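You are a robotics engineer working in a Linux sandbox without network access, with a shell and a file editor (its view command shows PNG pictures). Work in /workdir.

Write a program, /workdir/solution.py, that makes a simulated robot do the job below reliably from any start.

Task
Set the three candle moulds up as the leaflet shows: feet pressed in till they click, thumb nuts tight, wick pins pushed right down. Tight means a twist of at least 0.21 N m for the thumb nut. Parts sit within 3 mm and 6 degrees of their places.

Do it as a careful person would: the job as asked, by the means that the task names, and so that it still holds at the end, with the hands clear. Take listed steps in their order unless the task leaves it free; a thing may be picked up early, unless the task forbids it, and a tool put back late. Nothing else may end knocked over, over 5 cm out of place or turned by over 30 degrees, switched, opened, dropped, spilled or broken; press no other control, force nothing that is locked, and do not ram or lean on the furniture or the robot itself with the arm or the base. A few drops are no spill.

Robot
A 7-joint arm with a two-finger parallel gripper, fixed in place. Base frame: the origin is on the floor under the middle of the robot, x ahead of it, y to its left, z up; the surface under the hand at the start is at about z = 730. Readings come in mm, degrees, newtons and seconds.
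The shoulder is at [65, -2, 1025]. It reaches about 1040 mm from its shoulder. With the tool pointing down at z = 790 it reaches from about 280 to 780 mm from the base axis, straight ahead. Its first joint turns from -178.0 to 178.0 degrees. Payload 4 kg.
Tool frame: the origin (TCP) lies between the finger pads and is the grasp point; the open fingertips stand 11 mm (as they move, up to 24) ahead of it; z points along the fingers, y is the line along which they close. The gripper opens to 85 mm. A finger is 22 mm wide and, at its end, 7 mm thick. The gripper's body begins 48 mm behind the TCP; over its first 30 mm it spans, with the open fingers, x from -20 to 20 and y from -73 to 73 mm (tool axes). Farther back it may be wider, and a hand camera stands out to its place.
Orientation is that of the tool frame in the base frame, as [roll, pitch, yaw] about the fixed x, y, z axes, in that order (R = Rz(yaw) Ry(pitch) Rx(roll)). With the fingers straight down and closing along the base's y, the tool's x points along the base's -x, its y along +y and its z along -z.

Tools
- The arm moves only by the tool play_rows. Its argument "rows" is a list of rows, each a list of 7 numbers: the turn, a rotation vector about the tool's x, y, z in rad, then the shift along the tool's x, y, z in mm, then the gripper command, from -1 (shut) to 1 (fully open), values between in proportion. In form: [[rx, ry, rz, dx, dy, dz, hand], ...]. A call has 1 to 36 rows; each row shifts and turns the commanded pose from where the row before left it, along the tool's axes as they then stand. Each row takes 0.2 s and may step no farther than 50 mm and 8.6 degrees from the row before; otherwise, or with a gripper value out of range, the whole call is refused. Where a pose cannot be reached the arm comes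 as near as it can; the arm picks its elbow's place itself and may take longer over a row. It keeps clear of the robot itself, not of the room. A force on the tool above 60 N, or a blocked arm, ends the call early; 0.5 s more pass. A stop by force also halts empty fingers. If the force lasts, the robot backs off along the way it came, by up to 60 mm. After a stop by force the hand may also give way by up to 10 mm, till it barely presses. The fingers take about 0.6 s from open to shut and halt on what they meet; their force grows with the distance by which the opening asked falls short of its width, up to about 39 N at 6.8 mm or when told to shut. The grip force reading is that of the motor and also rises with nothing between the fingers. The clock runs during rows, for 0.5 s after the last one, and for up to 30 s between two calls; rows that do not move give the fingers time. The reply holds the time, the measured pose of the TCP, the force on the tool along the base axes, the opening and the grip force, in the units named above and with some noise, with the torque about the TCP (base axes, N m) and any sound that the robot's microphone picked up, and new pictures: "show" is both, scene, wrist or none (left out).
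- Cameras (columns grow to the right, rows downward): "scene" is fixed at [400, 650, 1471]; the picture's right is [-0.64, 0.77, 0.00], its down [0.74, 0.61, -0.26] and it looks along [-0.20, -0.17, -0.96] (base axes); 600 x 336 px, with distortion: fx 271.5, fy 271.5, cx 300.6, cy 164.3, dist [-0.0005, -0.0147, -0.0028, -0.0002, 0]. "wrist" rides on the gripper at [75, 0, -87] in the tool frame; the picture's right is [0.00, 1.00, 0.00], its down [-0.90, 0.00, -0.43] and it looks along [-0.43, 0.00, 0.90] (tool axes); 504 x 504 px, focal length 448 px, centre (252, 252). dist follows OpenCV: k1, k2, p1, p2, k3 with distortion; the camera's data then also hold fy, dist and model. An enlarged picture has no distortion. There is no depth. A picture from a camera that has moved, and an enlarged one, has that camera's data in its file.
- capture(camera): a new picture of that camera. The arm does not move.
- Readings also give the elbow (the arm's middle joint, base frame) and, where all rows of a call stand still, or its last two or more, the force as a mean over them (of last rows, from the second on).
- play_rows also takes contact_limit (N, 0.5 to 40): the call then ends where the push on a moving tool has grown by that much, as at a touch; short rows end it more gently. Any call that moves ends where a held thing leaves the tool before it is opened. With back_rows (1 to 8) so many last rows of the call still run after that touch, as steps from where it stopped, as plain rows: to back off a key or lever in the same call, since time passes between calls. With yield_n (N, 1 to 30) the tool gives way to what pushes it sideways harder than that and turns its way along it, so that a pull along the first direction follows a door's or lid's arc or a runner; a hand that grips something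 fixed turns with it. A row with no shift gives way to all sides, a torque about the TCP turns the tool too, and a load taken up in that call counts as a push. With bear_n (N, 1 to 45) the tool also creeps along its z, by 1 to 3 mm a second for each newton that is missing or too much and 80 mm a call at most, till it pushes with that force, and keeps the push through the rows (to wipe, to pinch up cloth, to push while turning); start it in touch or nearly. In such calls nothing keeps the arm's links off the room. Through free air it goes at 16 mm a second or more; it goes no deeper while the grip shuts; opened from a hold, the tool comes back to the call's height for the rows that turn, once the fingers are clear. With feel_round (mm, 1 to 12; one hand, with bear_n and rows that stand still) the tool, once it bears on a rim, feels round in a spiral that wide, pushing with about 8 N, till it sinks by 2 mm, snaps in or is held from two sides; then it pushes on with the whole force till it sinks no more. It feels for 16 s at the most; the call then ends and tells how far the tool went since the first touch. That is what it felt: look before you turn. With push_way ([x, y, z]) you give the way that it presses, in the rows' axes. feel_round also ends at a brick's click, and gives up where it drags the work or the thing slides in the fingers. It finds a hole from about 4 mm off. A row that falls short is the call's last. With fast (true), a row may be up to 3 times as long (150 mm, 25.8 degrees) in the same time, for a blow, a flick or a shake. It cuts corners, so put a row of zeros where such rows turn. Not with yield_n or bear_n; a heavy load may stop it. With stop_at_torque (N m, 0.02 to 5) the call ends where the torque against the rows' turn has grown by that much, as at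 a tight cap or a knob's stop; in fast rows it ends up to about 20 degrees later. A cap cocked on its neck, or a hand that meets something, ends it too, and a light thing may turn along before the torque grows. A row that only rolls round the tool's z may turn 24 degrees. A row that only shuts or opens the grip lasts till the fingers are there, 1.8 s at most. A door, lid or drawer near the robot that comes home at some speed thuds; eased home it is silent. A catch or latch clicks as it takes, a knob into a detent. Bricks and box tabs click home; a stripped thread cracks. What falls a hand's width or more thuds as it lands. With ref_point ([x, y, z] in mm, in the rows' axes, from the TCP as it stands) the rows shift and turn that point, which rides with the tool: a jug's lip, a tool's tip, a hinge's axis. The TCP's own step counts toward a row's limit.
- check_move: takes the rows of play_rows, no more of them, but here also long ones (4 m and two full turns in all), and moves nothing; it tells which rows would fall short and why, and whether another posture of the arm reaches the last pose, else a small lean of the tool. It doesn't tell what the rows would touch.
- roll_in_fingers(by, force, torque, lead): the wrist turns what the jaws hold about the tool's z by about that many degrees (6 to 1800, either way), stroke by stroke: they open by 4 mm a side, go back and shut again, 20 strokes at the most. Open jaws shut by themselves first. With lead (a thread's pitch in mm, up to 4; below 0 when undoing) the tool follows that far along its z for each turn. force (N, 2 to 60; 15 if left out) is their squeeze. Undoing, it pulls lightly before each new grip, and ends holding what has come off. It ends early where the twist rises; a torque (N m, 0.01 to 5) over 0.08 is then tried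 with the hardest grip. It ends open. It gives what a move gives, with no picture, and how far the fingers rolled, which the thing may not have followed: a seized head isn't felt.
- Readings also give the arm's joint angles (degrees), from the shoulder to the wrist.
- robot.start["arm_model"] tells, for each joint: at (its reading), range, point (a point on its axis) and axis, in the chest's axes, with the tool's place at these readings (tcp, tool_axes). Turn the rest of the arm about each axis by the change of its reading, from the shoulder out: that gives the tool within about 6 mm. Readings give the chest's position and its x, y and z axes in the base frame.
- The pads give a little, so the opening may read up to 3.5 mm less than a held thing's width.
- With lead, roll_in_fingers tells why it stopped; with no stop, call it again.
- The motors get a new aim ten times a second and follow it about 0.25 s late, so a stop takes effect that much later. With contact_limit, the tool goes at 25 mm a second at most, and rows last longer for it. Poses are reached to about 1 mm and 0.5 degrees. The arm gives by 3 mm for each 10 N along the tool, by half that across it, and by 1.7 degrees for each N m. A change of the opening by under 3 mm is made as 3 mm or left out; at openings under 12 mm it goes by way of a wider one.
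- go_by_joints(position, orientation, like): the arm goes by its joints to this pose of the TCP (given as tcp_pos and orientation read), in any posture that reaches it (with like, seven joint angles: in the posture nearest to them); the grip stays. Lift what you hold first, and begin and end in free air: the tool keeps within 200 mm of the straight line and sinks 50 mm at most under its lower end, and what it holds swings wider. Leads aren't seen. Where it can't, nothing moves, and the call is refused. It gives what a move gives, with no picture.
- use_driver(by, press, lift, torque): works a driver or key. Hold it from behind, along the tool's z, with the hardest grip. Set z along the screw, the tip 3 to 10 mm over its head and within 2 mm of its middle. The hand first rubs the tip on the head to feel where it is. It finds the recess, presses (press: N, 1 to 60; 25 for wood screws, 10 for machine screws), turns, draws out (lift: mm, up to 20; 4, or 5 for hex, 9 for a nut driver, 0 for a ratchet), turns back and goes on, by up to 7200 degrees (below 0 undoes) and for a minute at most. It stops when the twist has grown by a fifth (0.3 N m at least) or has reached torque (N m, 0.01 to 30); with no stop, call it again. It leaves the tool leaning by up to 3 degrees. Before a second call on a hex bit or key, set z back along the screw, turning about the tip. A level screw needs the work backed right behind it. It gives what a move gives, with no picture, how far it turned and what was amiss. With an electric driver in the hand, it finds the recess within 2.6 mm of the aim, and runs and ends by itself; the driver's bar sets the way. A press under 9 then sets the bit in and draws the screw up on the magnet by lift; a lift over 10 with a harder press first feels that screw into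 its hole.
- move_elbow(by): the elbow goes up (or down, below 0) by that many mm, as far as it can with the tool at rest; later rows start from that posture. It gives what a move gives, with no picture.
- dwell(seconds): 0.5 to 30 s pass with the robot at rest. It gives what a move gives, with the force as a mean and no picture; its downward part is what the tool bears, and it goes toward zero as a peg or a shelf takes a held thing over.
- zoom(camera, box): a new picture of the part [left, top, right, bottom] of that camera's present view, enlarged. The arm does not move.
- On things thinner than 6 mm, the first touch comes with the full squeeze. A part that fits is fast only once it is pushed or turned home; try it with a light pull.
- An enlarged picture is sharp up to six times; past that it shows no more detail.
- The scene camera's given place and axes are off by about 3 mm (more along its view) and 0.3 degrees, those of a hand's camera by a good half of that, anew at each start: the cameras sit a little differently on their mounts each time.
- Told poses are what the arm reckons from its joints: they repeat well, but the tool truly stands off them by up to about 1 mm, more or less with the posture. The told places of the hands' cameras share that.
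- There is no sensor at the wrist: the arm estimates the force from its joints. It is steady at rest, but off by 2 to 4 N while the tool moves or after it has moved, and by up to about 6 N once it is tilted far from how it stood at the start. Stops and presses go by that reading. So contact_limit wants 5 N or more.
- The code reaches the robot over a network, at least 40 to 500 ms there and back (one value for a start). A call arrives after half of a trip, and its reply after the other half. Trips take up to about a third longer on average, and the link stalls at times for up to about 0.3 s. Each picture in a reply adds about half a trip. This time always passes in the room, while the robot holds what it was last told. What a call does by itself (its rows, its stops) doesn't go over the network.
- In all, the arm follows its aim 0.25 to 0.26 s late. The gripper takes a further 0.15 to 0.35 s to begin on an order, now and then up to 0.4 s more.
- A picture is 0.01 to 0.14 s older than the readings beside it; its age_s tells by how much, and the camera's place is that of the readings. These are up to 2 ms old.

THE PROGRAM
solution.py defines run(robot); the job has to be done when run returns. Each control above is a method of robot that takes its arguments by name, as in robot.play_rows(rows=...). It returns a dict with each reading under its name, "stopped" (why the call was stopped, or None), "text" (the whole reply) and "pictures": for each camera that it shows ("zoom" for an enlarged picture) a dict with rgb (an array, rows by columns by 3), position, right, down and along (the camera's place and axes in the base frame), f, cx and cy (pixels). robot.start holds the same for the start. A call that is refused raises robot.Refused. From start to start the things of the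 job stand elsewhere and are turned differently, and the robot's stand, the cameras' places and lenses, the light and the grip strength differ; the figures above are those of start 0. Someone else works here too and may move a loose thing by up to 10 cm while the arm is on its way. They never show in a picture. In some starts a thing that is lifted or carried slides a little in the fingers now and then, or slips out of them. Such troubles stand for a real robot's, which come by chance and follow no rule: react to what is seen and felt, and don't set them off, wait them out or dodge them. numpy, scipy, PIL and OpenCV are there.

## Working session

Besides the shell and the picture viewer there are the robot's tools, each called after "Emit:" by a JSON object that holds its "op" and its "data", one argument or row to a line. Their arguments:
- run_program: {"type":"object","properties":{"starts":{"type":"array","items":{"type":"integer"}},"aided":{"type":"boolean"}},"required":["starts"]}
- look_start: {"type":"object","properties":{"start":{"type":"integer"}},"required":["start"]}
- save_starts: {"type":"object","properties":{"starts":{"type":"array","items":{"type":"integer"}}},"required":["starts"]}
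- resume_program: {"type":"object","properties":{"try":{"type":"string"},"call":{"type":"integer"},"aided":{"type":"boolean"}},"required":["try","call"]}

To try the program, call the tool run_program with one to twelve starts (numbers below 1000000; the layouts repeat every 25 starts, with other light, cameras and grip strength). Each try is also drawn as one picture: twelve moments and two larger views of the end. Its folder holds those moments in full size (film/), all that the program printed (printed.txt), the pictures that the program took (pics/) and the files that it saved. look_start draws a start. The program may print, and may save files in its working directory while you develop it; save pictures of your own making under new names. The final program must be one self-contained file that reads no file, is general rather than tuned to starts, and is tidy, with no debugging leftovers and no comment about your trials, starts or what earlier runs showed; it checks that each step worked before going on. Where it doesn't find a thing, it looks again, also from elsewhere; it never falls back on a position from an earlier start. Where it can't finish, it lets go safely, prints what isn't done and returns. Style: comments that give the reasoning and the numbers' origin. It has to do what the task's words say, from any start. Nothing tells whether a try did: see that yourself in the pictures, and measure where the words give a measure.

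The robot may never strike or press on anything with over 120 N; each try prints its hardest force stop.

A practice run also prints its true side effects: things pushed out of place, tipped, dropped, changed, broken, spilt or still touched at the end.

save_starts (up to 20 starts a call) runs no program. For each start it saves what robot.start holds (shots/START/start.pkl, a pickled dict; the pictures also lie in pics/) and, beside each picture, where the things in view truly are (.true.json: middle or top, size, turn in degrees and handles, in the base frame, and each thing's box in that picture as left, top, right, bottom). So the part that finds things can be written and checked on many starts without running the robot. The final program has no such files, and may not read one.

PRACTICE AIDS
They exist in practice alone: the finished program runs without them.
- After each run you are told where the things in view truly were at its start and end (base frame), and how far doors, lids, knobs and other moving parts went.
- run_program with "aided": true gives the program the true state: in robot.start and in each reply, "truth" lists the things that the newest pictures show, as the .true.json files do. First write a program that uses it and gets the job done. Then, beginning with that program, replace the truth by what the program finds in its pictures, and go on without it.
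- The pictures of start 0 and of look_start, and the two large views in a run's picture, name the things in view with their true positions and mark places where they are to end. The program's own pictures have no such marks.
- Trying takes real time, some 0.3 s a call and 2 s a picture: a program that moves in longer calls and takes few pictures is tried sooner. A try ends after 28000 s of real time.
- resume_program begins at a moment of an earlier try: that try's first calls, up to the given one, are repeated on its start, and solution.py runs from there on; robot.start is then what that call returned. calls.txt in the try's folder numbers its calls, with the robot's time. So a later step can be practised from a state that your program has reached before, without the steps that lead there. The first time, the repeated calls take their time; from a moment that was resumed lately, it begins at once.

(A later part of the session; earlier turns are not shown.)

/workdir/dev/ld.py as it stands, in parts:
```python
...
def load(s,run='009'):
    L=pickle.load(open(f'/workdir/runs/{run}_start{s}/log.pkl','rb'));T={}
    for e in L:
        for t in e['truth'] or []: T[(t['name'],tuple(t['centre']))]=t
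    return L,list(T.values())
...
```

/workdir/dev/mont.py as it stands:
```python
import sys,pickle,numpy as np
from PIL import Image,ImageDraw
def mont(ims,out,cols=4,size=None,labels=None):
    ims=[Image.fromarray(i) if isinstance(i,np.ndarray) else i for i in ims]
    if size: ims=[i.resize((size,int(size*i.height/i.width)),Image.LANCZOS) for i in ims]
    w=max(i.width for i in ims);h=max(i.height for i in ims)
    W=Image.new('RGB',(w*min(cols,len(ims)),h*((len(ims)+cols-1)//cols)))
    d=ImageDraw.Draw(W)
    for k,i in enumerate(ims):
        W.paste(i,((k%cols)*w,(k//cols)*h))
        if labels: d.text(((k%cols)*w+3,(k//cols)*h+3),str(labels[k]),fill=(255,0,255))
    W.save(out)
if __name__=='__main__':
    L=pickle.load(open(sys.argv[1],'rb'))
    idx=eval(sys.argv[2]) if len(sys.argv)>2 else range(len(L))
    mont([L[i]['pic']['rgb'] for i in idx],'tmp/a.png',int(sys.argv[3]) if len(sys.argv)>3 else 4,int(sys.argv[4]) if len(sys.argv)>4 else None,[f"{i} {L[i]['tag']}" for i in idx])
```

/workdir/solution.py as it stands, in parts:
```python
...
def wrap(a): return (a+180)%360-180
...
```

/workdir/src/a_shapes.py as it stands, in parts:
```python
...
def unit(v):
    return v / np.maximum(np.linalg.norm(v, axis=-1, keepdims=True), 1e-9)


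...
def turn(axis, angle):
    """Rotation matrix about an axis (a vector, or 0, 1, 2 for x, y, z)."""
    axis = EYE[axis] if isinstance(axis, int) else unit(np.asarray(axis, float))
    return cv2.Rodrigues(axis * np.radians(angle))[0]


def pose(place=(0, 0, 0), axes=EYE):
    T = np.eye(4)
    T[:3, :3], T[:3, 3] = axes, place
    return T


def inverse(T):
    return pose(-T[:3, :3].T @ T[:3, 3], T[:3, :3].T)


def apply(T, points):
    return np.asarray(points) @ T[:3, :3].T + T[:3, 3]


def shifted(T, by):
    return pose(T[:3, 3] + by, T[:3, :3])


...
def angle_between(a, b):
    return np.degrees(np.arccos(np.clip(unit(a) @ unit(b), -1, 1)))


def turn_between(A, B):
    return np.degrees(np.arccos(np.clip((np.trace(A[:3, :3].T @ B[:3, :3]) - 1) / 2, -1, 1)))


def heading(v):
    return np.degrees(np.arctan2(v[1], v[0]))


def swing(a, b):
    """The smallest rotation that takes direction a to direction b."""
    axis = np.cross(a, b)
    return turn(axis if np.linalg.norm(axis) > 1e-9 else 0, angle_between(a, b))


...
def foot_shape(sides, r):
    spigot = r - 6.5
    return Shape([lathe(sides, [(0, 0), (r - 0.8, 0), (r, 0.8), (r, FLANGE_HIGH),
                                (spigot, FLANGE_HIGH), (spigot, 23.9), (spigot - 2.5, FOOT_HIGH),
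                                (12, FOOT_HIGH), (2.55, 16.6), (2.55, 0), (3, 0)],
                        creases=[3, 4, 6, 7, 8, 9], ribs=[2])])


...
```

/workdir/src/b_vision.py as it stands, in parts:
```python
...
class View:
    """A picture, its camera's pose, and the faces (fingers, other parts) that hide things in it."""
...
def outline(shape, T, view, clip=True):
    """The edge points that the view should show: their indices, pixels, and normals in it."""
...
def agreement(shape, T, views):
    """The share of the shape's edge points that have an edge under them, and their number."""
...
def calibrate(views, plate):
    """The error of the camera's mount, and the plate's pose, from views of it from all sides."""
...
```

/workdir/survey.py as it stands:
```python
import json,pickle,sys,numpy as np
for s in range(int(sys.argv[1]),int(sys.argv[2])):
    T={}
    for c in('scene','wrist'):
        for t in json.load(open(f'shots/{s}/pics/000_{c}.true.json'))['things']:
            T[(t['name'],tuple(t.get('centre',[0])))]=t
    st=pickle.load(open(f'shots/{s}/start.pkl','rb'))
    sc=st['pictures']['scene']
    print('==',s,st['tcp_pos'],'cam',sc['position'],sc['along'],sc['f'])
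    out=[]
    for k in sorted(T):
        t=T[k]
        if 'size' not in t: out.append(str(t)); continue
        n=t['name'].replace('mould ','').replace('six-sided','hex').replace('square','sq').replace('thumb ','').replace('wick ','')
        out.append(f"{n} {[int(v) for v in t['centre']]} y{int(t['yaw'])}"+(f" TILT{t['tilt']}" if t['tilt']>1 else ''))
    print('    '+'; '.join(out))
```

```bash
cd /workdir && python - <<'E'
import pickle,numpy as np
for s in (0,7,13,20,33):
    st=pickle.load(open(f'shots/{s}/start.pkl','rb'))
    print(s,st['chest position'],st['chest axes'])
st=pickle.load(open('shots/0/start.pkl','rb'))
print(st.keys()); print(st['arm_model']); print({k:v for k,v in st['pictures']['wrist'].items() if k!='rgb'}); print({k:v for k,v in st['pictures']['scene'].items() if k!='rgb'})
E
python survey.py 12 13; python survey.py 15 16; python survey.py 19 20;  python survey.py 10 11; cat runs/007_start19/calls.txt | head -5 | cut -c1-300
```

```text
0 [0.0, 0.1, 1024.6] [[1.0, -0.0002, 0.0], [0.0002, 1.0, 0.0], [0.0, 0.0, 1.0]]
7 [0.0, 0.0, 1024.6] [[1.0, -0.0002, 0.0], [0.0002, 1.0, 0.0], [0.0, 0.0, 1.0]]
13 [0.1, 0.1, 1024.7] [[1.0, -0.0002, 0.0], [0.0002, 1.0, 0.0], [0.0, 0.0, 1.0]]
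20 [-0.0, 0.0, 1024.8] [[1.0, 0.0, 0.0], [0.0, 1.0, 0.0], [0.0, 0.0, 1.0]]
33 [0.1, -0.2, 1024.8] [[1.0, 0.0, 0.0], [0.0, 1.0, 0.0], [0.0, 0.0, 1.0]]
dict_keys(['stopped', 'text', 'clock', 'tcp_pos', 'orientation', 'wrist_force', 'moment', 'gripper_width', 'grip_force', 'joint angles', 'elbow', 'chest position', 'chest axes', 'pictures', 'arm_model'])
{'at': [64.66, 17.67, 0.42, 87.77, -0.12, 74.56, 115.75], 'range': [[-175.0, 175.0], [-126.0, 126.0], [-175.0, 175.0], [2.0, 145.0], [-175.0, 175.0], [-117.0, 117.0], [-175.0, 175.0]], 'point': [[60.0, 0.0, -128.4], [64.9, -2.3, 0.0], [97.9, 52.7, 200.5], [119.5, 113.2, 400.9], [201.2, 296.9, 345.4], [245.4, 388.9, 317.2], [245.3, 388.9, 149.7]], 'axis': [[0.0, 0.0, 1.0], [-0.9038, 0.428, 0.0], [-0.1299, -0.2743, -0.9528], [-0.9008, 0.4343, -0.0022], [-0.4191, -0.868, 0.2663], [-0.9005, 0.4348, -0.0002], [-0.0001, 0.0001, 1.0]], 'slides': [False, False, False, False, False, False, False], 'tcp': [245.3, 388.9, 7.7], 'tool_axes': [[-1.0, 0.0004, -0.0001], [0.0004, 1.0, -0.0001], [0.0001, -0.0001, -1.0]]}
{'position': array([ 169.8,  388.4, 1119.2]), 'right': array([1.6e-03, 1.0e+00, 1.0e-04]), 'down': array([ 0.9028, -0.0014,  0.43  ]), 'along': array([ 4.300e-01, -7.000e-04, -9.028e-01]), 'f': 448.4, 'cx': 252.0, 'cy': 252.0, 'age_s': 0.09}
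{'position': array([ 400.,  650., 1471.]), 'right': array([-0.6375,  0.7705,  0.    ]), 'down': array([ 0.7431,  0.6148, -0.2642]), 'along': array([-0.2036, -0.1684, -0.9645]), 'f': 271.5, 'cx': 300.6, 'cy': 164.3, 'fy': 271.5, 'dist': array([-0.0005, -0.0147, -0.0028, -0.0002,  0.    ]), 'model': 'radial', 'age_s': 0.085}
== 12 [193.7, 417.4, 1016.6] cam [ 220.  650. 1311.] [ 0.3476 -0.2681 -0.8985] 267.9
    candle board [420, 420, 754] y-90; base plate [450, 420, 809] y-90; round foot [560, 650, 753] y-15; round tube [289, 434, 779] y-176; hex foot [273, 641, 753] y-62; hex tube [326, 231, 779] y129; sq foot [451, 667, 753] y-13; sq tube [533, 154, 779] y37; nut [252, 332, 747] y75; nut [296, 520, 747] y151; bridge [352, 438, 746] y85; pin [554, 359, 799] y-90; pin [554, 421, 799] y-90; pin [554, 480, 799] y-90
== 15 [251.1, 361.0, 995.3] cam [ 400.  650. 1471.] [-0.1006 -0.3104 -0.9453] 286.2
    candle board [520, 320, 754] y-90; base plate [550, 320, 809] y-90; round foot [630, 545, 753] y-90; round tube [446, 83, 779] y-30; hex foot [441, 599, 753] y121; hex tube [557, 99, 779] y-75; sq foot [491, 512, 753] y147; sq tube [372, 194, 779] y81; nut [355, 269, 747] y-146; nut [384, 463, 747] y-64; bridge [448, 320, 746] y-90; pin [654, 259, 799] y-90; pin [654, 321, 799] y-90; pin [654, 380, 799] y-90
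== 19 [335.3, 314.1, 1040.4] cam [ 400.  650. 1311.] [ 0.1719 -0.5051 -0.8458] 238.3
    candle board [420, 370, 754] y-90; candle leaflet [706, 435, 863] y-91; base plate [450, 370, 809] y-90; round foot [399, 565, 753] y-170; round tube [276, 227, 779] y80; hex foot [338, 651, 753] y-2; hex tube [346, 176, 779] y92; sq foot [448, 638, 753] y162; sq tube [587, 103, 779] y106; nut [285, 574, 747] y52; nut [306, 325, 747] y168; bridge [348, 370, 746] y-90; pin [554, 309, 799] y-90; pin [554, 371, 799] y-90; pin [554, 430, 799] y-90
== 10 [456.6, 264.6, 1063.1] cam [ 400. -500. 1311.] [-0.1105  0.8421 -0.5279] 278.2
    candle board [520, 370, 754] y-90; base plate [550, 370, 809] y-90; round foot [617, 577, 753] y-139; round tube [403, 183, 779] y-102; hex foot [376, 569, 753] y57; hex tube [538, 123, 779] y139; sq foot [504, 630, 753] y-33; sq tube [660, 156, 779] y160; nut [353, 238, 747] y-84; nut [381, 411, 747] y139; bridge [448, 370, 746] y-90; pin [654, 309, 799] y-90; pin [654, 371, 799] y-90; pin [654, 430, 799] y-90
1 3.9 s play_rows
2 4.9 s play_rows
3 5.9 s play_rows
4 7.7 s play_rows
5 8.7 s play_rows
```

```bash
cd /workdir && cat > src/c_arm.py <<'E'


# ------------------------------------------------------------------------------------------------
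# The arm and the hand
# ------------------------------------------------------------------------------------------------

# From robot.start["arm_model"]. The arm is straight at 735 mm; its wrist bends by 117 degrees and
# rolls by 175 at the most. The limits here leave room for small corrections.
SHOULDER = np.array([60.0, 0.0, 1025.0])
UPPER_ARM, FOREARM, WRIST_TO_TCP = 420.8, 314.4, 309.5
STRETCH_LIMITS, BEND_LIMIT, ROLL_LIMIT = (260.0, 722.0), 112.0, 165.0
WIDE_OPEN = 85.0


class Trouble(Exception):
    """A step did not go as it should."""


def fingertip(opening):
    """How far the fingertips stand ahead of the TCP. The fingers swing on links 57.5 mm long."""
    return np.sqrt(57.5 ** 2 - (opening / 2 - 5.5) ** 2) - 33


def hand_boxes(opening):
    """Boxes round the hand in tool axes, as x, y and z ranges, measured in pictures of it."""
    tip, y = fingertip(opening), opening / 2
    finger = [[(-11, 11), (y, y + 7.5), (tip - 38, tip)],           # pad
              [(-8, 8), (y + 7, y + 15), (tip - 38, tip - 7)],      # its backing
              [(-16, 16), (y - 3, y + 31), (tip - 56, tip - 36)],   # knuckle
              [(-20, 20), (0, max(y + 31, 66)), (-98, tip - 56)]]   # links
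    other = [[x, (-far, -near), z] for x, (near, far), z in finger]
    body = [[(-20, 20), (-40, 40), (-98, -48)],                     # palm
            [(-38, 38), (-38, 38), (-300, -95)],                    # motor and wrist
            [(-55, -37), (-17, 17), (-120, -84)],                   # box on the motor's back
            [(62, 98), (-17, 17), (-116, -82)],                     # camera
            [(38, 64), (-10, 10), (-126, -103)],                    # its bracket
            [(37, 82), (-47, 47), (-162, -135)]]                    # housing on the wrist
    return np.array(finger + other + body, float)


def box_corners(boxes):
    return np.stack([boxes[:, [0, 1, 2], pick] for pick in itertools.product((0, 1), repeat=3)], 1)


def box_faces(boxes):
    sides = [[0, 1, 3, 2], [4, 6, 7, 5], [0, 4, 5, 1], [2, 3, 7, 6], [0, 2, 6, 4], [1, 5, 7, 3]]
    return box_corners(boxes)[:, sides].reshape(-1, 4, 3)


def wrist_of(T):
    return T[:3, 3] - WRIST_TO_TCP * T[:3, 2]


def posture(T):
    """With the elbow up: the wrist's distance from the shoulder, its bend and its roll."""
    y, z = T[:3, 1], T[:3, 2]
    out = wrist_of(T) - SHOULDER
    stretch = np.linalg.norm(out)
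    cosine = (stretch ** 2 + FOREARM ** 2 - UPPER_ARM ** 2) / (2 * stretch * FOREARM)
    forearm = turn(np.cross(UP, out), np.degrees(np.arccos(np.clip(cosine, -1, 1)))) @ unit(out)
    hinge = unit(np.cross(z, forearm))
    return stretch, angle_between(forearm, z), heading([hinge @ y, np.cross(y, hinge) @ z])


def in_reach(T):
    stretch, bend, roll = posture(T)
    # With the wrist nearly straight, a small move would take a large swing of the forearm.
    return (STRETCH_LIMITS[0] < stretch < STRETCH_LIMITS[1] and 15 < bend < BEND_LIMIT
            and abs(roll) < ROLL_LIMIT)


def to_course(T, roll):
    """A pose as the wrist's place, the tool's lean, and its turn against the arm's heading.

    Straight lines in these numbers stay in reach and don't wind the wrist past its stop.
    """
    wrist, lean = wrist_of(T), swing(-UP, T[:3, 2])
    twist = heading(lean.T @ T[:3, 0]) - heading(wrist - SHOULDER)
    return np.r_[wrist, cv2.Rodrigues(lean)[0].ravel()[:2], roll + wrap(twist - roll)]


def from_course(course):
    R = (cv2.Rodrigues(np.r_[course[3:5], 0])[0]
         @ turn(2, course[5] + heading(course[:3] - SHOULDER)) @ DOWN)
    return pose(course[:3] + WRIST_TO_TCP * R[:, 2], R)


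def within_stretch(course):
    """The course point, drawn in toward the robot if the arm would be too short for it."""
    out = course[:3] - SHOULDER
    share = np.sqrt(STRETCH_LIMITS[1] ** 2 - out[2] ** 2) / np.hypot(*out[:2])
    return np.r_[SHOULDER[:2] + out[:2] * min(share, 1), course[2:]]


def steps_between(a, b, step=36.0):
    """Poses from course point a to b, at most this many mm and 7.5 degrees apart."""
    for count in itertools.count(1):
        poses = [from_course(a + (b - a) * t) for t in np.linspace(0, 1, count + 1)]
        if all(np.linalg.norm(A[:3, 3] - B[:3, 3]) <= step and turn_between(A, B) <= 7.5
               for A, B in itertools.pairwise(poses)):
            return poses[1:]


class Arm:
    """The robot's controls in terms of poses. Every move is reckoned from the measured pose."""

    def __init__(self, robot):
        self.robot = robot
        self.read(robot.start)
        self.opening = WIDE_OPEN
        self.camera = inverse(self.tool) @ View(robot.start["pictures"]["wrist"]).told
        self.mount = np.eye(4)      # how the camera truly sits against its told place

    def read(self, reply):
        axes = Rotation.from_euler("xyz", reply["orientation"], degrees=True).as_matrix()
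        self.tool = pose(reply["tcp_pos"], axes)
        self.width, self.force = reply["gripper_width"], np.array(reply["wrist_force"])
        self.roll, self.reply = reply["joint angles"][6], reply
        return reply["stopped"]

    def follow(self, poses, **options):
        """Plays a row to each pose. Returns why the arm stopped early, if it did."""
        rows = []
        for A, B in itertools.pairwise([self.tool] + poses):
            step = inverse(A) @ B
            rows.append([*map(float, Rotation.from_matrix(step[:3, :3]).as_rotvec()),
                         *map(float, step[:3, 3]), float(self.opening / WIDE_OPEN * 2 - 1)])
        for first in range(0, len(rows), 36):
            if self.read(self.robot.play_rows(rows=rows[first:first + 36], **options)):
                break
        return self.reply["stopped"]

    def line(self, goal, step=20.0, rest=0, **options):
        """Moves straight to a nearby pose, this many mm a row, and rests there for some rows."""
        shift = goal[:3, 3] - self.tool[:3, 3]
        spin = Rotation.from_matrix(goal[:3, :3] @ self.tool[:3, :3].T).as_rotvec()
        count = int(max(np.linalg.norm(shift) / step, np.degrees(np.linalg.norm(spin)) / 6)) + 1
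        poses = [pose(self.tool[:3, 3] + shift * t, cv2.Rodrigues(spin * t)[0] @ self.tool[:3, :3])
                 for t in np.arange(1, count + 1) / count]
        return self.follow(poses + [goal] * rest, **options)

    def shift(self, by, **options):
        return self.line(shifted(self.tool, by), **options)

    def settle(self, goal, within=0.3):
        """Friction in the joints leaves a move up to 1 mm short; this makes up for it."""
        for _ in range(5):
            if (np.linalg.norm(goal[:3, 3] - self.tool[:3, 3]) < within
                    and turn_between(goal, self.tool) < within / 2):
                return
            self.line(goal)

    def grip(self, opening):
        self.opening = float(np.clip(opening, 0, WIDE_OPEN))
        self.follow([self.tool])

    def look(self, box=None):
        """A view from the hand's camera, or an enlarged one of this box in its picture."""
        if box is None:
            picture = self.robot.capture(camera="wrist")["pictures"]["wrist"]
        else:
            picture = self.robot.zoom(camera="wrist", box=box)["pictures"]["zoom"]
        view = View(picture)
        view.camera = view.told @ self.mount
        view.tool = view.told @ inverse(self.camera)    # told more finely than the tool's own pose
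        view.hand = view.cover = apply(view.tool, box_faces(hand_boxes(self.width)[:8]))
        return view
E
cat > dev/hooks.py <<'E'


# ---- dev hooks ----
import pickle, time
np.set_printoptions(precision=2, suppress=True, linewidth=200)
STD = ('clock','tcp_pos','orientation','wrist_force','moment','gripper_width','grip_force','joint angles','elbow','chest position','chest axes')
def say(a, t=''):
    r = a.reply
    print(t, r['clock'], r['tcp_pos'], r['orientation'], 'F', r['wrist_force'], 'M', r['moment'], 'w', r['gripper_width'], r['grip_force'], r['stopped'],
          [l for l in r['text'].split('\n') if l.split(':')[0] not in STD and 'joints allow' not in l and l.strip()])
def draw(v, items, k=1):
    im = cv2.resize(v.rgb, None, fx=k, fy=k, interpolation=cv2.INTER_CUBIC)
    for sh, T in items:
        for p in outline(sh, T, v)[1]:
            cv2.circle(im, tuple(np.round(((p + .5) * k - .5) * 16).astype(int)), 10, (255, 0, 255), -1, cv2.LINE_AA, 4)
    return im
_n = [0]
def show(tag, v, items=()):
    _n[0] += 1
    cv2.imwrite(f'v{_n[0]:03d}_{tag}.png', draw(v, items)[..., ::-1])
def ps(T):
    return f"{T[:3,3]} yaw {heading(T[:3,0]):.2f} tilt {angle_between(T[:3,2],UP):.2f}"
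E
cat > dev/build.sh <<'E'
#!/bin/bash
# dev/build.sh [extra files]  -> solution.py
cd /workdir; cat src/*.py "$@" > solution.py; python -c "compile(open('solution.py').read(),'s','exec')"
E
chmod +x dev/build.sh
cat > dev/x0.py <<'E'

def tpose(t, shape):
    return pose([*t['centre'][:2], t['foot_top_z'][0]], turn(2, t['yaw']))
def truth(a, name):
    r = a.robot.capture(camera='scene')
    return [t for t in r['truth'] if name in t['name']]
def go(a, goal, h=930):
    A = to_course(a.tool, a.roll); B = to_course(goal, posture(goal)[2])
    H = max(A[2], B[2], h + 309.5)
    A1 = within_stretch(np.r_[A[:2], H, A[3:]]); B1 = within_stretch(np.r_[B[:2], H, B[3:]])
    P = []
    for p, q in ((A, A1), (A1, B1), (B1, B)):
        s = steps_between(p, q); P += s + s[-1:]
    st = a.follow(P)
    if st: say(a, 'GO STOP')
def tool_at(p, psi, pitch=0):
    return pose(p, turn(2, psi) @ DOWN @ turn(1, pitch))
def cal(a):
    t = truth(a, 'base plate')[0]; P = tpose(t, PLATE); vs = []
    az = heading(P[:3, 3] - SHOULDER)
    for k in (135, 45, -45, -135):
        go(a, tool_at([*P[:2, 3], 915], az + k)); vs.append(a.look())
    P = fit(PLATE, P, vs, doubt=(8, 8, 3, .01, .01, 5))
    a.mount, P = calibrate(vs, P)
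    print('mount', a.mount[:3, 3], Rotation.from_matrix(a.mount[:3, :3]).as_rotvec(degrees=True), ps(P))
    return P
def grasp_of(angle, h, bite, w, beta=0):
    R = turn(2, angle) @ DOWN @ turn(1, beta)
    return pose(np.array([0, 0, h]) - R[:, 2] * (fingertip(w) - bite), R)
def pick(a, shape, T, G, w, extra=16):
    goal = T @ G
    a.grip(min(85, w + extra))
    go(a, shifted(goal, -60 * goal[:3, 2])); v = a.look()
    T = fit(shape, T, [v], doubt=(8, 8, 1, .5, .5, 10)); show('gate', v, [(shape, T)]); print('gate', ps(T), agreement(shape, T, [v]))
    goal = T @ G
    a.line(shifted(goal, -25 * goal[:3, 2])); a.settle(shifted(goal, -25 * goal[:3, 2]))
    a.line(goal, contact_limit=12); say(a, 'down'); print('   posture', posture(a.tool), a.reply['joint angles'])
    a.grip(0); say(a, 'shut')
    a.shift(50 * UP, step=10); say(a, 'lift')
    return inverse(G)
def align(a, shape, H, P, rel, above, others=()):
    v = a.look()
    T = fit(shape, v.tool @ H, [v], doubt=(3, .5, 3, 1, 5, 3), axes=v.tool[:3, :3])
    ag = agreement(shape, T, [v]); im = draw(v, [(shape, T)])
    v.cover = np.concatenate([v.hand, apply(T, shape.faces)] + [apply(P @ r, s.faces) for s, r in others])
    P = fit(PLATE, P, [v], doubt=(3, 3, .5, .05, .05, 2)); v.rgb = im
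    show('align', v, [(PLATE, P)])
    H = inverse(v.tool) @ T
    e = inverse(P @ rel) @ T
    print('align plate', ps(P), np.round(agreement(PLATE, P, [v]), 2), 'held', np.round(ag, 2), H[:3, 3], 'rel', ps(e))
    goal = shifted(P @ rel, above * UP) @ inverse(H)
    a.settle(goal @ inverse(v.tool) @ a.tool)
    return H, P
E
cat > dev/x1.py <<'E'

def run(robot):
    a = Arm(robot); P = cal(a)
    sides, r, x = MOULDS['round']; sh = foot_shape(sides, r)
    t = truth(a, 'round mould foot')[0]; T = tpose(t, sh); T[:3, :3] = EYE; T[2, 3] = P[2, 3]
    G = grasp_of(0, 13, 5, 2 * r)
    H = pick(a, sh, T, G, 2 * r)
    rel = pose([x, 0, 12], turn(2, 90))
    go(a, shifted(P @ rel, 50 * UP) @ inverse(H))
    H, P = align(a, sh, H, P, rel, 12)
    H, P = align(a, sh, H, P, rel, 12)
    a.shift(-4 * UP, rest=3); say(a, 'near')
    for i in range(30):
        a.shift(-1 * UP, rest=3); say(a, f'dn{i}')
        if a.force[2] > 35: break
    v = a.look(); show('pressed', v, [(sh, P @ rel)])
    a.shift(UP * a.force[2] / 1.6, rest=3); say(a, 'relax')
    a.grip(70); say(a, 'open'); a.shift(50 * UP); v = a.look()
    T = fit(sh, P @ rel, [v]); show('after', v, [(sh, T)]); print(ps(inverse(P) @ T))
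E
dev/build.sh dev/hooks.py dev/x0.py dev/x1.py
```

```text
(no output)
```

Emit:
{"op": "run_program", "data": {
  "starts": [19],
  "aided": true
}}

```text
start 19: the program ran to its end; ended at 101 s after 67 calls; force stops 0; side effects: none; picture: runs/010_start19/film.png
truly, at the start (base frame, mm): square mould tube middle [587.0, 103.0, 779.0], turned 106.0 degrees; wick pin middle [554.0, 430.0, 799.0], turned -90.0 degrees; round mould tube middle [276.0, 227.0, 779.0], turned 80.0 degrees; wick pin middle [554.0, 371.0, 799.0], turned -90.0 degrees; six-sided mould tube middle [346.0, 176.0, 779.0], turned 92.0 degrees; wick pin middle [554.0, 309.0, 799.0], turned -90.0 degrees; wick bridge middle [348.0, 370.0, 746.0], turned -90.0 degrees; square mould foot middle [448.0, 638.0, 753.0], turned 162.0 degrees; round mould foot middle [399.0, 565.0, 753.0], turned -170.0 degrees; six-sided mould foot middle [338.0, 651.0, 753.0], turned -2.0 degrees; thumb nut middle [285.0, 574.0, 747.0], turned 52.0 degrees; thumb nut middle [306.0, 325.0, 747.0], turned 168.0 degrees; mould base plate middle [450.0, 370.0, 809.0], turned -90.0 degrees; candle mould board middle [420.0, 370.0, 754.0], turned -90.0 degrees; candle mould leaflet middle [706.0, 435.0, 863.0], turned -91.0 degrees
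truly, at the end (base frame, mm): square mould tube middle [587.0, 103.0, 779.0], turned 106.0 degrees; wick pin middle [555.0, 430.0, 799.0], turned -90.0 degrees; round mould tube middle [276.0, 227.0, 779.0], turned 80.0 degrees; wick pin middle [555.0, 371.0, 799.0], turned -90.0 degrees; six-sided mould tube middle [346.0, 176.0, 779.0], turned 92.0 degrees; wick bridge middle [348.0, 370.0, 746.0], turned -90.0 degrees; square mould foot middle [448.0, 638.0, 753.0], turned 162.0 degrees; round mould foot middle [451.0, 371.0, 766.0], turned -169.0 degrees; six-sided mould foot middle [338.0, 651.0, 753.0], turned -2.0 degrees; thumb nut middle [285.0, 574.0, 747.0], turned 52.0 degrees; thumb nut middle [306.0, 325.0, 747.0], turned 168.0 degrees; mould base plate middle [451.0, 371.0, 809.0], turned -90.0 degrees; candle mould board middle [420.0, 370.0, 754.0], turned -90.0 degrees; candle mould leaflet middle [706.0, 435.0, 863.0], turned -91.0 degrees; candle tin lid middle [680.0, 110.0, 737.0], turned -90.0 degrees; gift candle tin middle [770.0, 110.0, 752.0], turned -90.0 degrees
.2, 11.3] M [0.24, 0.07, 0.17] w 54.0 41.5 None ['mean force: [-1.09, -3.1, 11.23]']
dn12 75.1 [451.3, 370.1, 777.3] [-179.7, 0.4, 0.0] F [-1.6, -3.6, 13.0] M [0.23, 0.07, 0.15] w 54.0 42.0 None ['mean force: [-1.6, -3.49, 13.01]']
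dn13 76.7 [451.3, 370.1, 777.3] [-179.7, 0.4, 0.0] F [-2.0, -3.8, 14.8] M [0.18, 0.1, 0.15] w 54.0 41.9 None ['mean force: [-2.06, -3.88, 14.8]']
dn14 78.3 [451.4, 370.1, 777.3] [-179.7, 0.4, -0.1] F [-2.4, -4.3, 16.8] M [0.17, 0.11, 0.15] w 54.0 41.6 None ['mean force: [-2.55, -4.29, 16.59]']
dn15 79.9 [451.3, 370.1, 777.2] [-179.7, 0.1, -0.1] F [-1.4, -3.9, 17.9] M [0.16, 0.12, 0.18] w 54.0 41.5 None ['mean force: [-1.44, -3.89, 18.02]']
dn16 81.4 [451.4, 370.1, 777.2] [-179.7, 0.1, -0.1] F [-1.8, -4.2, 19.8] M [0.13, 0.14, 0.17] w 54.0 42.3 None ['mean force: [-1.77, -4.26, 19.64]']
dn17 83.0 [451.4, 370.2, 777.2] [-179.7, 0.1, -0.1] F [-2.4, -4.6, 21.5] M [0.11, 0.12, 0.16] w 54.0 41.8 None ['mean force: [-2.27, -4.65, 21.42]']
dn18 84.6 [451.4, 370.2, 777.2] [-179.8, 0.1, -0.1] F [-2.8, -5.1, 23.2] M [0.1, 0.14, 0.17] w 54.0 41.6 None ['mean force: [-2.76, -5.04, 23.24]']
dn19 86.2 [451.5, 370.3, 777.2] [-179.8, 0.1, -0.2] F [-3.4, -5.4, 25.0] M [0.05, 0.13, 0.14] w 54.0 41.6 None ['mean force: [-3.26, -5.45, 25.02]']
dn20 87.8 [451.6, 370.4, 777.1] [-179.8, 0.1, -0.2] F [-3.8, -5.9, 26.8] M [0.03, 0.15, 0.15] w 54.0 41.6 None ['mean force: [-3.75, -5.83, 26.8]']
dn21 89.4 [451.6, 370.4, 777.1] [-179.8, 0.1, -0.2] F [-4.3, -6.1, 28.6] M [-0.02, 0.15, 0.13] w 54.0 41.7 None ['mean force: [-4.24, -6.21, 28.58]']
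dn22 91.0 [451.7, 370.5, 777.1] [-179.9, 0.1, -0.2] F [-4.6, -6.5, 30.4] M [-0.05, 0.18, 0.14] w 54.0 41.4 None ['mean force: [-4.69, -6.58, 30.32]']
dn23 92.6 [451.8, 370.6, 777.1] [-179.9, 0.1, -0.2] F [-5.0, -6.8, 32.1] M [-0.11, 0.21, 0.11] w 54.0 41.8 None ['mean force: [-5.13, -6.93, 32.01]']
dn24 94.2 [451.9, 370.8, 777.0] [180.0, 0.1, -0.2] F [-5.4, -7.2, 33.9] M [-0.14, 0.22, 0.11] w 54.0 41.9 None ['mean force: [-5.54, -7.21, 33.78]']
dn25 95.8 [452.0, 370.9, 777.0] [-180.0, 0.1, -0.3] F [-6.1, -7.4, 35.7] M [-0.21, 0.19, 0.09] w 54.0 41.9 None ['mean force: [-5.95, -7.49, 35.42]']
relax 98.0 [451.2, 369.9, 780.3] [-179.7, 0.3, -0.1] F [0.8, -1.8, 0.2] M [0.48, 0.03, -0.08] w 54.0 41.6 None ['mean force: [0.95, -1.93, 0.32]']
open 99.4 [451.2, 369.9, 780.4] [-179.7, 0.3, -0.1] F [0.7, -2.1, 0.6] M [0.51, 0.02, -0.09] w 70.9 0.0 None ['mean force: [0.73, -1.93, 0.48]']
[-0.54  0.74 12.63] yaw 90.22 tilt 0.19
```

```bash
cd /workdir && cut -c1-260 runs/010_start19/printed.txt | head -24; python - <<'E'
import sys,glob;sys.path.insert(0,'dev')
from mont import *
fs=sorted(glob.glob('runs/010_start19/v0*.png'))
mont([Image.open(f) for f in fs],'tmp/a.png',3,None,[f.split('/')[-1] for f in fs])
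E
```

```text
mount [-0.44 -1.74 -1.13] [-0.16  0.1   0.07] [450.64 369.99 735.76] yaw -89.97 tilt 0.01
gate [399.83 565.21 735.46] yaw -1.64 tilt 0.21 (np.float64(0.9112426035502958), 338)
down 33.5 [399.6, 564.6, 763.2] [180.0, 0.2, -1.5] F [0.1, -1.4, -0.4] M [0.33, -0.08, 0.1] w 69.8 0.0 None []
   posture (np.float64(661.1196486126961), np.float64(63.917162753545504), np.float64(-60.30665251846442)) [73.0, 67.1, 39.0, 53.5, -38.3, 70.0, -41.9]
shut 35.4 [399.7, 564.7, 764.1] [-179.9, 0.2, -1.5] F [0.1, -1.6, -0.9] M [0.32, -0.12, 0.08] w 54.0 41.8 None ['mean force: [0.12, -1.57, -0.8]']
lift 37.4 [399.6, 565.3, 814.1] [-179.9, 0.2, -1.6] F [0.9, -2.0, 0.3] M [0.42, 0.0, -0.19] w 54.0 41.1 None []
align plate [450.65 370.14 735.91] yaw -90.02 tilt 0.01 [  0.95 381.  ] held [  0.9 298. ] [-1.52  0.45 28.47] rel [ 0.41  0.06 49.93] yaw 0.85 tilt 0.70
align plate [450.58 370.12 735.72] yaw -90.11 tilt 0.02 [  0.98 217.  ] held [  0.94 298.  ] [-1.36  0.43 28.35] rel [ 0.14  0.59 12.17] yaw -0.06 tilt 0.35
near 54.3 [451.1, 370.0, 783.9] [-179.7, 0.5, 0.0] F [0.6, -1.5, 0.0] M [0.36, -0.02, 0.07] w 54.0 41.7 None ['mean force: [0.67, -1.39, -0.1]']
dn0 55.9 [451.1, 370.0, 783.0] [-179.7, 0.5, 0.0] F [1.1, -0.7, -0.2] M [0.26, 0.05, 0.05] w 54.0 42.4 None ['mean force: [1.04, -0.72, -0.23]']
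dn1 57.5 [451.2, 370.0, 783.0] [-179.7, 0.5, 0.0] F [1.0, -0.7, -0.2] M [0.26, 0.04, 0.04] w 54.0 42.1 None ['mean force: [1.06, -0.69, -0.26]']
dn2 59.1 [451.0, 369.9, 781.5] [-179.7, 0.5, 0.0] F [0.8, -0.7, 0.0] M [0.28, 0.01, 0.07] w 54.0 41.2 None ['mean force: [0.71, -0.6, 0.11]']
dn3 60.7 [450.9, 370.0, 780.0] [-179.7, 0.5, 0.0] F [0.9, -0.9, 0.1] M [0.29, 0.03, 0.1] w 54.0 41.9 None ['mean force: [0.86, -0.9, 0.09]']
dn4 62.3 [451.0, 369.8, 779.2] [-179.7, 0.5, 0.0] F [1.3, -1.8, 0.7] M [0.31, 0.13, 0.13] w 54.0 41.7 None ['mean force: [1.28, -1.63, 0.57]']
dn5 63.9 [451.0, 369.9, 777.8] [-179.7, 0.5, 0.0] F [1.4, -1.4, 1.0] M [0.34, 0.11, 0.18] w 54.0 41.2 None ['mean force: [1.22, -1.53, 0.96]']
dn6 65.5 [451.0, 369.9, 777.8] [-179.7, 0.5, 0.0] F [1.2, -1.3, 1.0] M [0.33, 0.07, 0.17] w 54.0 41.1 None ['mean force: [1.36, -1.32, 0.96]']
dn7 67.1 [451.0, 369.9, 777.4] [-179.7, 0.4, 0.0] F [0.9, -1.6, 3.9] M [0.32, 0.04, 0.18] w 54.0 42.0 None ['mean force: [0.73, -1.66, 3.5]']
dn8 68.7 [451.1, 369.9, 777.4] [-179.7, 0.4, 0.0] F [0.4, -2.0, 5.8] M [0.31, 0.05, 0.18] w 54.0 41.3 None ['mean force: [0.39, -1.88, 5.88]']
dn9 70.3 [451.1, 369.9, 777.3] [-179.7, 0.4, 0.0] F [-0.1, -2.2, 7.6] M [0.27, 0.06, 0.18] w 54.0 42.0 None ['mean force: [-0.04, -2.29, 7.68]']
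dn10 71.9 [451.2, 370.0, 777.3] [-179.7, 0.4, 0.0] F [-0.5, -2.5, 9.4] M [0.26, 0.07, 0.18] w 54.0 41.8 None ['mean force: [-0.58, -2.68, 9.44]']
dn11 73.5 [451.2, 370.0, 777.3] [-179.7, 0.4, 0.0] F [-1.2, -3.2, 11.3] M [0.24, 0.07, 0.17] w 54.0 41.5 None ['mean force: [-1.09, -3.1, 11.23]']
dn12 75.1 [451.3, 370.1, 777.3] [-179.7, 0.4, 0.0] F [-1.6, -3.6, 13.0] M [0.23, 0.07, 0.15] w 54.0 42.0 None ['mean force: [-1.6, -3.49, 13.01]']
dn13 76.7 [451.3, 370.1, 777.3] [-179.7, 0.4, 0.0] F [-2.0, -3.8, 14.8] M [0.18, 0.1, 0.15] w 54.0 41.9 None ['mean force: [-2.06, -3.88, 14.8]']
dn14 78.3 [451.4, 370.1, 777.3] [-179.7, 0.4, -0.1] F [-2.4, -4.3, 16.8] M [0.17, 0.11, 0.15] w 54.0 41.6 None ['mean force: [-2.55, -4.29, 16.59]']
```

View /workdir/tmp/a.png

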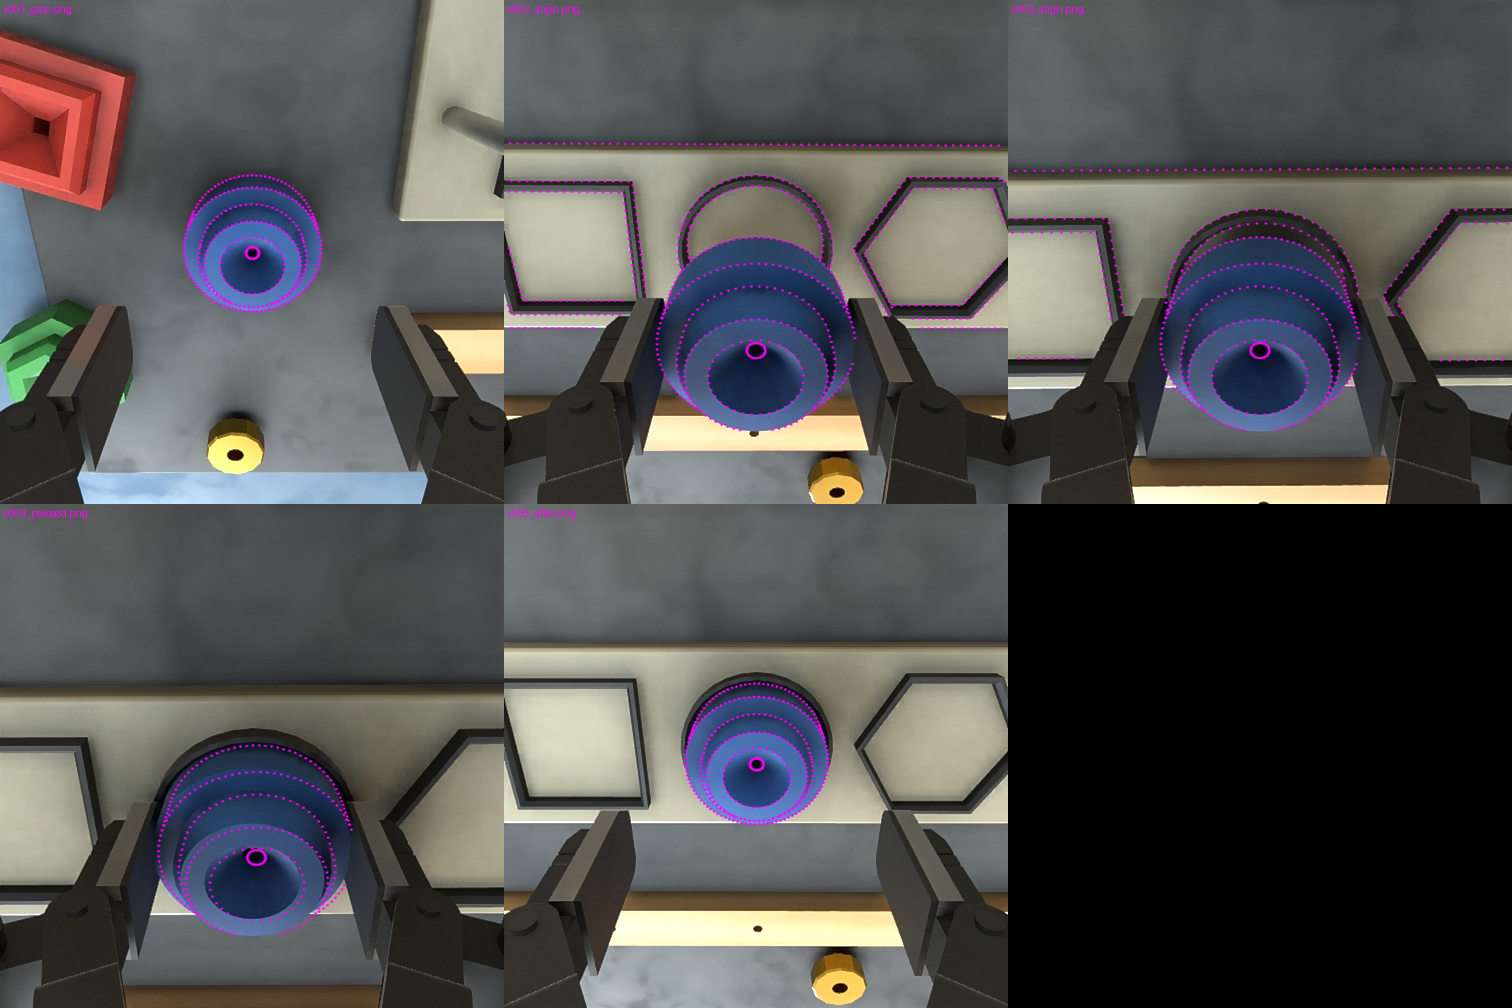

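```bash
cd /workdir && tail -4 runs/010_start19/calls.txt; grep -c -i -E "click|sound|heard" runs/010_start19/printed.txt; cat >> dev/x0.py <<'E'
def resume(robot, opening=None, mount=None):
    st = dict(robot.start)
    if 'tcp_pos' not in st:
        st = robot.dwell(seconds=0.5)
    st['pictures'] = robot.capture(camera='wrist')['pictures']; robot.start = st
    a = Arm(robot); a.opening = opening if opening is not None else (0 if st['grip_force'] > 15 else min(85, st['gripper_width']))
    if mount is not None: a.mount = pose(mount[:3], Rotation.from_rotvec(mount[3:], degrees=True).as_matrix())
    return a
M19 = [-0.44, -1.74, -1.13, -0.16, 0.1, 0.07]
P19 = pose([450.64, 369.99, 735.76], turn(2, -89.97))
def both(a, sh, P, rel, tag='both'):
    v = a.look(); T = fit(sh, P @ rel, [v]); v.cover = np.concatenate([v.hand, apply(T, sh.faces)])
    P = fit(PLATE, P, [v], doubt=(3, 3, 2, .05, .05, 2)); show(tag, v, [(PLATE, P)]); print(tag, ps(inverse(P) @ T), '| plate', ps(P))
    return P
E
cat > dev/x1.py <<'E'

def run(robot):
    a = resume(robot, mount=M19); P = P19
    sides, r, x = MOULDS['round']; sh = foot_shape(sides, r); rel = pose([x, 0, 12], turn(2, 90))
    P = both(a, sh, P, rel)
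    a.grip(24)
    goal = shifted(P @ rel @ DOWN_T, UP * (28 + fingertip(24) + 4))
    a.line(goal); a.settle(goal); say(a, 'over')
    a.shift(-10 * UP, contact_limit=6, step=2); say(a, 'touch')
    for i in range(14):
        a.shift(-2 * UP, rest=2); say(a, f'dn{i}')
        if a.force[2] > 50: break
    a.shift(70 * UP); a.grip(70); P = both(a, sh, P, rel)
DOWN_T = pose(axes=DOWN)
E
dev/build.sh dev/hooks.py dev/x0.py dev/x1.py
```

```text
64 98.0 s play_rows
65 99.4 s play_rows
66 100.8 s play_rows
67 101.1 s capture
0
```

Emit:
{"op": "resume_program", "data": {
  "try": "010_start19",
  "call": 66,
  "aided": true
}}

```text
start 19: the program ran to its end; ended at 135 s after 27 calls; force stops 0; side effects: none; picture: runs/011_start19/film.png
truly, at the start (base frame, mm): square mould tube middle [587.0, 103.0, 779.0], turned 106.0 degrees; wick pin middle [554.0, 430.0, 799.0], turned -90.0 degrees; round mould tube middle [276.0, 227.0, 779.0], turned 80.0 degrees; wick pin middle [554.0, 371.0, 799.0], turned -90.0 degrees; six-sided mould tube middle [346.0, 176.0, 779.0], turned 92.0 degrees; wick pin middle [554.0, 309.0, 799.0], turned -90.0 degrees; wick bridge middle [348.0, 370.0, 746.0], turned -90.0 degrees; square mould foot middle [448.0, 638.0, 753.0], turned 162.0 degrees; round mould foot middle [399.0, 565.0, 753.0], turned -170.0 degrees; six-sided mould foot middle [338.0, 651.0, 753.0], turned -2.0 degrees; thumb nut middle [285.0, 574.0, 747.0], turned 52.0 degrees; thumb nut middle [306.0, 325.0, 747.0], turned 168.0 degrees; mould base plate middle [450.0, 370.0, 809.0], turned -90.0 degrees; candle mould board middle [420.0, 370.0, 754.0], turned -90.0 degrees; candle mould leaflet middle [706.0, 435.0, 863.0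], turned -91.0 degrees
truly, at the end (base frame, mm): wick pin middle [555.0, 430.0, 799.0], turned -90.0 degrees; round mould tube middle [277.0, 227.0, 779.0], turned 80.0 degrees; wick pin middle [555.0, 371.0, 799.0], turned -90.0 degrees; six-sided mould tube middle [347.0, 176.0, 779.0], turned 92.0 degrees; wick pin middle [555.0, 309.0, 799.0], turned -90.0 degrees; wick bridge middle [349.0, 370.0, 746.0], turned -90.0 degrees; square mould foot middle [449.0, 638.0, 753.0], turned 162.0 degrees; round mould foot middle [452.0, 371.0, 765.0], turned -169.0 degrees; six-sided mould foot middle [339.0, 651.0, 753.0], turned -2.0 degrees; thumb nut middle [286.0, 574.0, 747.0], turned 52.0 degrees; thumb nut middle [307.0, 325.0, 747.0], turned 168.0 degrees; mould base plate middle [452.0, 371.0, 809.0], turned -90.0 degrees; candle mould board middle [421.0, 370.0, 754.0], turned -90.0 degrees; candle mould leaflet middle [706.0, 435.0, 863.0], turned -91.0 degrees; candle tin lid middle [680.0, 110.0, 737.0], turned -90.0 degrees; gift candle tin middle [770.0, 110.0, 752.0], turned -90.0 degrees
ine, as far along as the tool got ["stopped in row 4: the force on the tool changed by as much as was asked; the commanded pose now lies on the row's line, as far along as the tool got"]
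dn0 112.6 [452.5, 371.5, 803.9] [179.9, 0.1, 0.0] F [-0.4, -2.5, 4.1] M [0.29, -0.17, 0.0] w 23.8 0.2 None ['mean force: [-0.41, -2.61, 4.0]']
dn1 114.0 [452.4, 371.4, 803.8] [180.0, 0.0, 0.0] F [-0.4, -2.6, 7.3] M [0.3, -0.15, -0.02] w 23.8 0.3 None ['mean force: [-0.48, -2.52, 7.28]']
dn2 115.4 [452.5, 371.5, 803.8] [180.0, 0.0, 0.0] F [-1.2, -3.1, 10.7] M [0.25, -0.15, 0.01] w 23.8 0.3 None ['mean force: [-1.2, -3.14, 10.69]']
dn3 116.8 [452.6, 371.6, 803.7] [180.0, 0.0, 0.0] F [-2.0, -3.9, 14.3] M [0.23, -0.1, -0.01] w 24.1 1.3 None ['mean force: [-2.02, -3.8, 14.09]']
dn4 118.2 [452.8, 371.7, 803.6] [-179.9, 0.1, 0.0] F [-2.7, -4.5, 17.6] M [0.18, -0.06, 0.0] w 24.1 1.7 None ['mean force: [-2.77, -4.54, 17.51]']
dn5 119.6 [452.4, 371.5, 802.7] [-180.0, 0.1, 0.0] F [-4.2, -5.7, 20.1] M [0.23, -0.13, 0.05] w 24.1 2.1 None ['mean force: [-4.34, -5.72, 20.19]', 'heard: snap']
dn6 120.9 [452.4, 371.6, 802.7] [-180.0, 0.0, 0.0] F [-4.6, -6.0, 23.0] M [0.19, -0.12, 0.05] w 24.5 2.7 None ['mean force: [-4.63, -6.02, 23.06]']
dn7 122.3 [452.4, 371.7, 802.6] [-180.0, 0.0, 0.0] F [-5.5, -6.7, 26.6] M [0.14, -0.11, 0.04] w 24.5 3.2 None ['mean force: [-5.46, -6.65, 26.48]']
dn8 123.8 [452.5, 371.9, 802.6] [179.9, 0.0, 0.0] F [-6.4, -7.2, 30.2] M [0.06, -0.08, 0.04] w 24.8 3.7 None ['mean force: [-6.42, -7.35, 30.03]']
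dn9 125.2 [452.7, 372.0, 802.4] [179.9, 0.0, 0.0] F [-7.5, -8.2, 33.6] M [0.04, -0.06, 0.04] w 24.8 4.5 None ['mean force: [-7.31, -8.04, 33.35]']
dn10 126.6 [452.7, 372.0, 802.4] [179.9, 0.0, 0.0] F [-8.4, -7.4, 36.9] M [-0.03, -0.02, 0.03] w 24.8 4.5 None ['mean force: [-8.44, -7.58, 36.87]']
dn11 128.0 [452.8, 372.2, 802.4] [179.9, 0.0, 0.0] F [-9.2, -8.2, 40.2] M [-0.07, 0.02, 0.04] w 24.8 4.9 None ['mean force: [-9.34, -8.2, 40.23]']
dn12 130.1 [453.0, 372.0, 800.6] [179.9, -0.2, -0.1] F [-9.2, -7.0, 43.7] M [-0.27, 0.19, -0.06] w 34.9 29.4 None ['mean force: [-8.89, -8.87, 41.96]']
dn13 131.4 [453.5, 373.6, 802.8] [179.8, 0.0, 0.0] F [1.0, -2.0, 1.1] M [0.37, 0.02, 0.13] w 24.5 0.0 stopped in row 2: the held thing left the tool; the commanded pose is now the measured one ['stopped in row 2: the held thing left the tool; the commanded pose is now the measured one']
both [-0.04 -0.24 11.57] yaw 90.05 tilt 0.38 | plate [452.47 371.18 736.01] yaw -90.01 tilt 0.00
```

```bash
cd /workdir && cut -c1-300 runs/011_start19/printed.txt | head -4
python - <<'E'
import json,numpy as np
for s in range(25):
    T={}
    for c in('scene','wrist'):
        for t in json.load(open(f'shots/{s}/pics/000_{c}.true.json'))['things']: T[t['name']]=t
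    p=T.get('mould base plate')
    if p:
        c=np.array(p['centre'][:2]);y=np.radians(p['yaw']);e=np.array([np.cos(y),np.sin(y)])
        print(s,c,[round(np.hypot(*(c+k*e-[60,0]))) for k in(-124,-75,0,75,124)],end=' | ')
E
```

```text
both [ 0.02 -0.32 12.92] yaw 89.69 tilt 0.12 | plate [451.91 370.91 735.72] yaw -90.01 tilt 0.00
over 109.7 [451.9, 370.7, 803.8] [179.9, 0.1, 0.0] F [-0.1, -1.7, 3.8] M [0.27, -0.13, -0.04] w 23.8 0.1 None []
touch 111.2 [451.9, 370.6, 803.8] [179.9, 0.2, 0.0] F [-0.3, -1.6, 2.0] M [0.32, -0.12, -0.01] w 23.8 0.5 stopped in row 4: the force on the tool changed by as much as was asked; the commanded pose now lies on the row's line, as far along as the tool got ["stopped in row 4: the force on the tool cha
dn0 112.6 [452.5, 371.5, 803.9] [179.9, 0.1, 0.0] F [-0.4, -2.5, 4.1] M [0.29, -0.17, 0.0] w 23.8 0.2 None ['mean force: [-0.41, -2.61, 4.0]']
0 [450. 320.] [591, 555, 504, 461, 436] | 1 [500. 370.] [662, 626, 575, 530, 504] | 3 [500. 320.] [625, 591, 544, 504, 482] | 5 [450. 320.] [591, 555, 504, 461, 436] | 6 [450. 420.] [669, 630, 573, 521, 490] | 7 [500. 370.] [662, 626, 575, 530, 504] | 8 [500. 370.] [662, 626, 575, 530, 504] | 9 [450. 370.] [629, 592, 538, 489, 461] | 10 [550. 370.] [696, 662, 614, 572, 548] | 12 [450. 420.] [669, 630, 573, 521, 490] | 13 [500. 420.] [700, 662, 608, 559, 530] | 14 [450. 370.] [629, 592, 538, 489, 461] | 15 [550. 320.] [661, 629, 585, 548, 528] | 16 [550. 220.] [599, 572, 537, 511, 499] | 17 [600.  70.] [574, 559, 545, 540, 543] | 18 [500. 420.] [700, 662, 608, 559, 530] | 19 [450. 370.] [629, 592, 538, 489, 461] | 20 [330. 500.] [521, 537, 568, 607, 637] | 21 [500. 370.] [662, 626, 575, 530, 504] | 22 [600.  70.] [574, 559, 545, 540, 543] | 23 [450. 420.] [669, 630, 573, 521, 490] | 
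```

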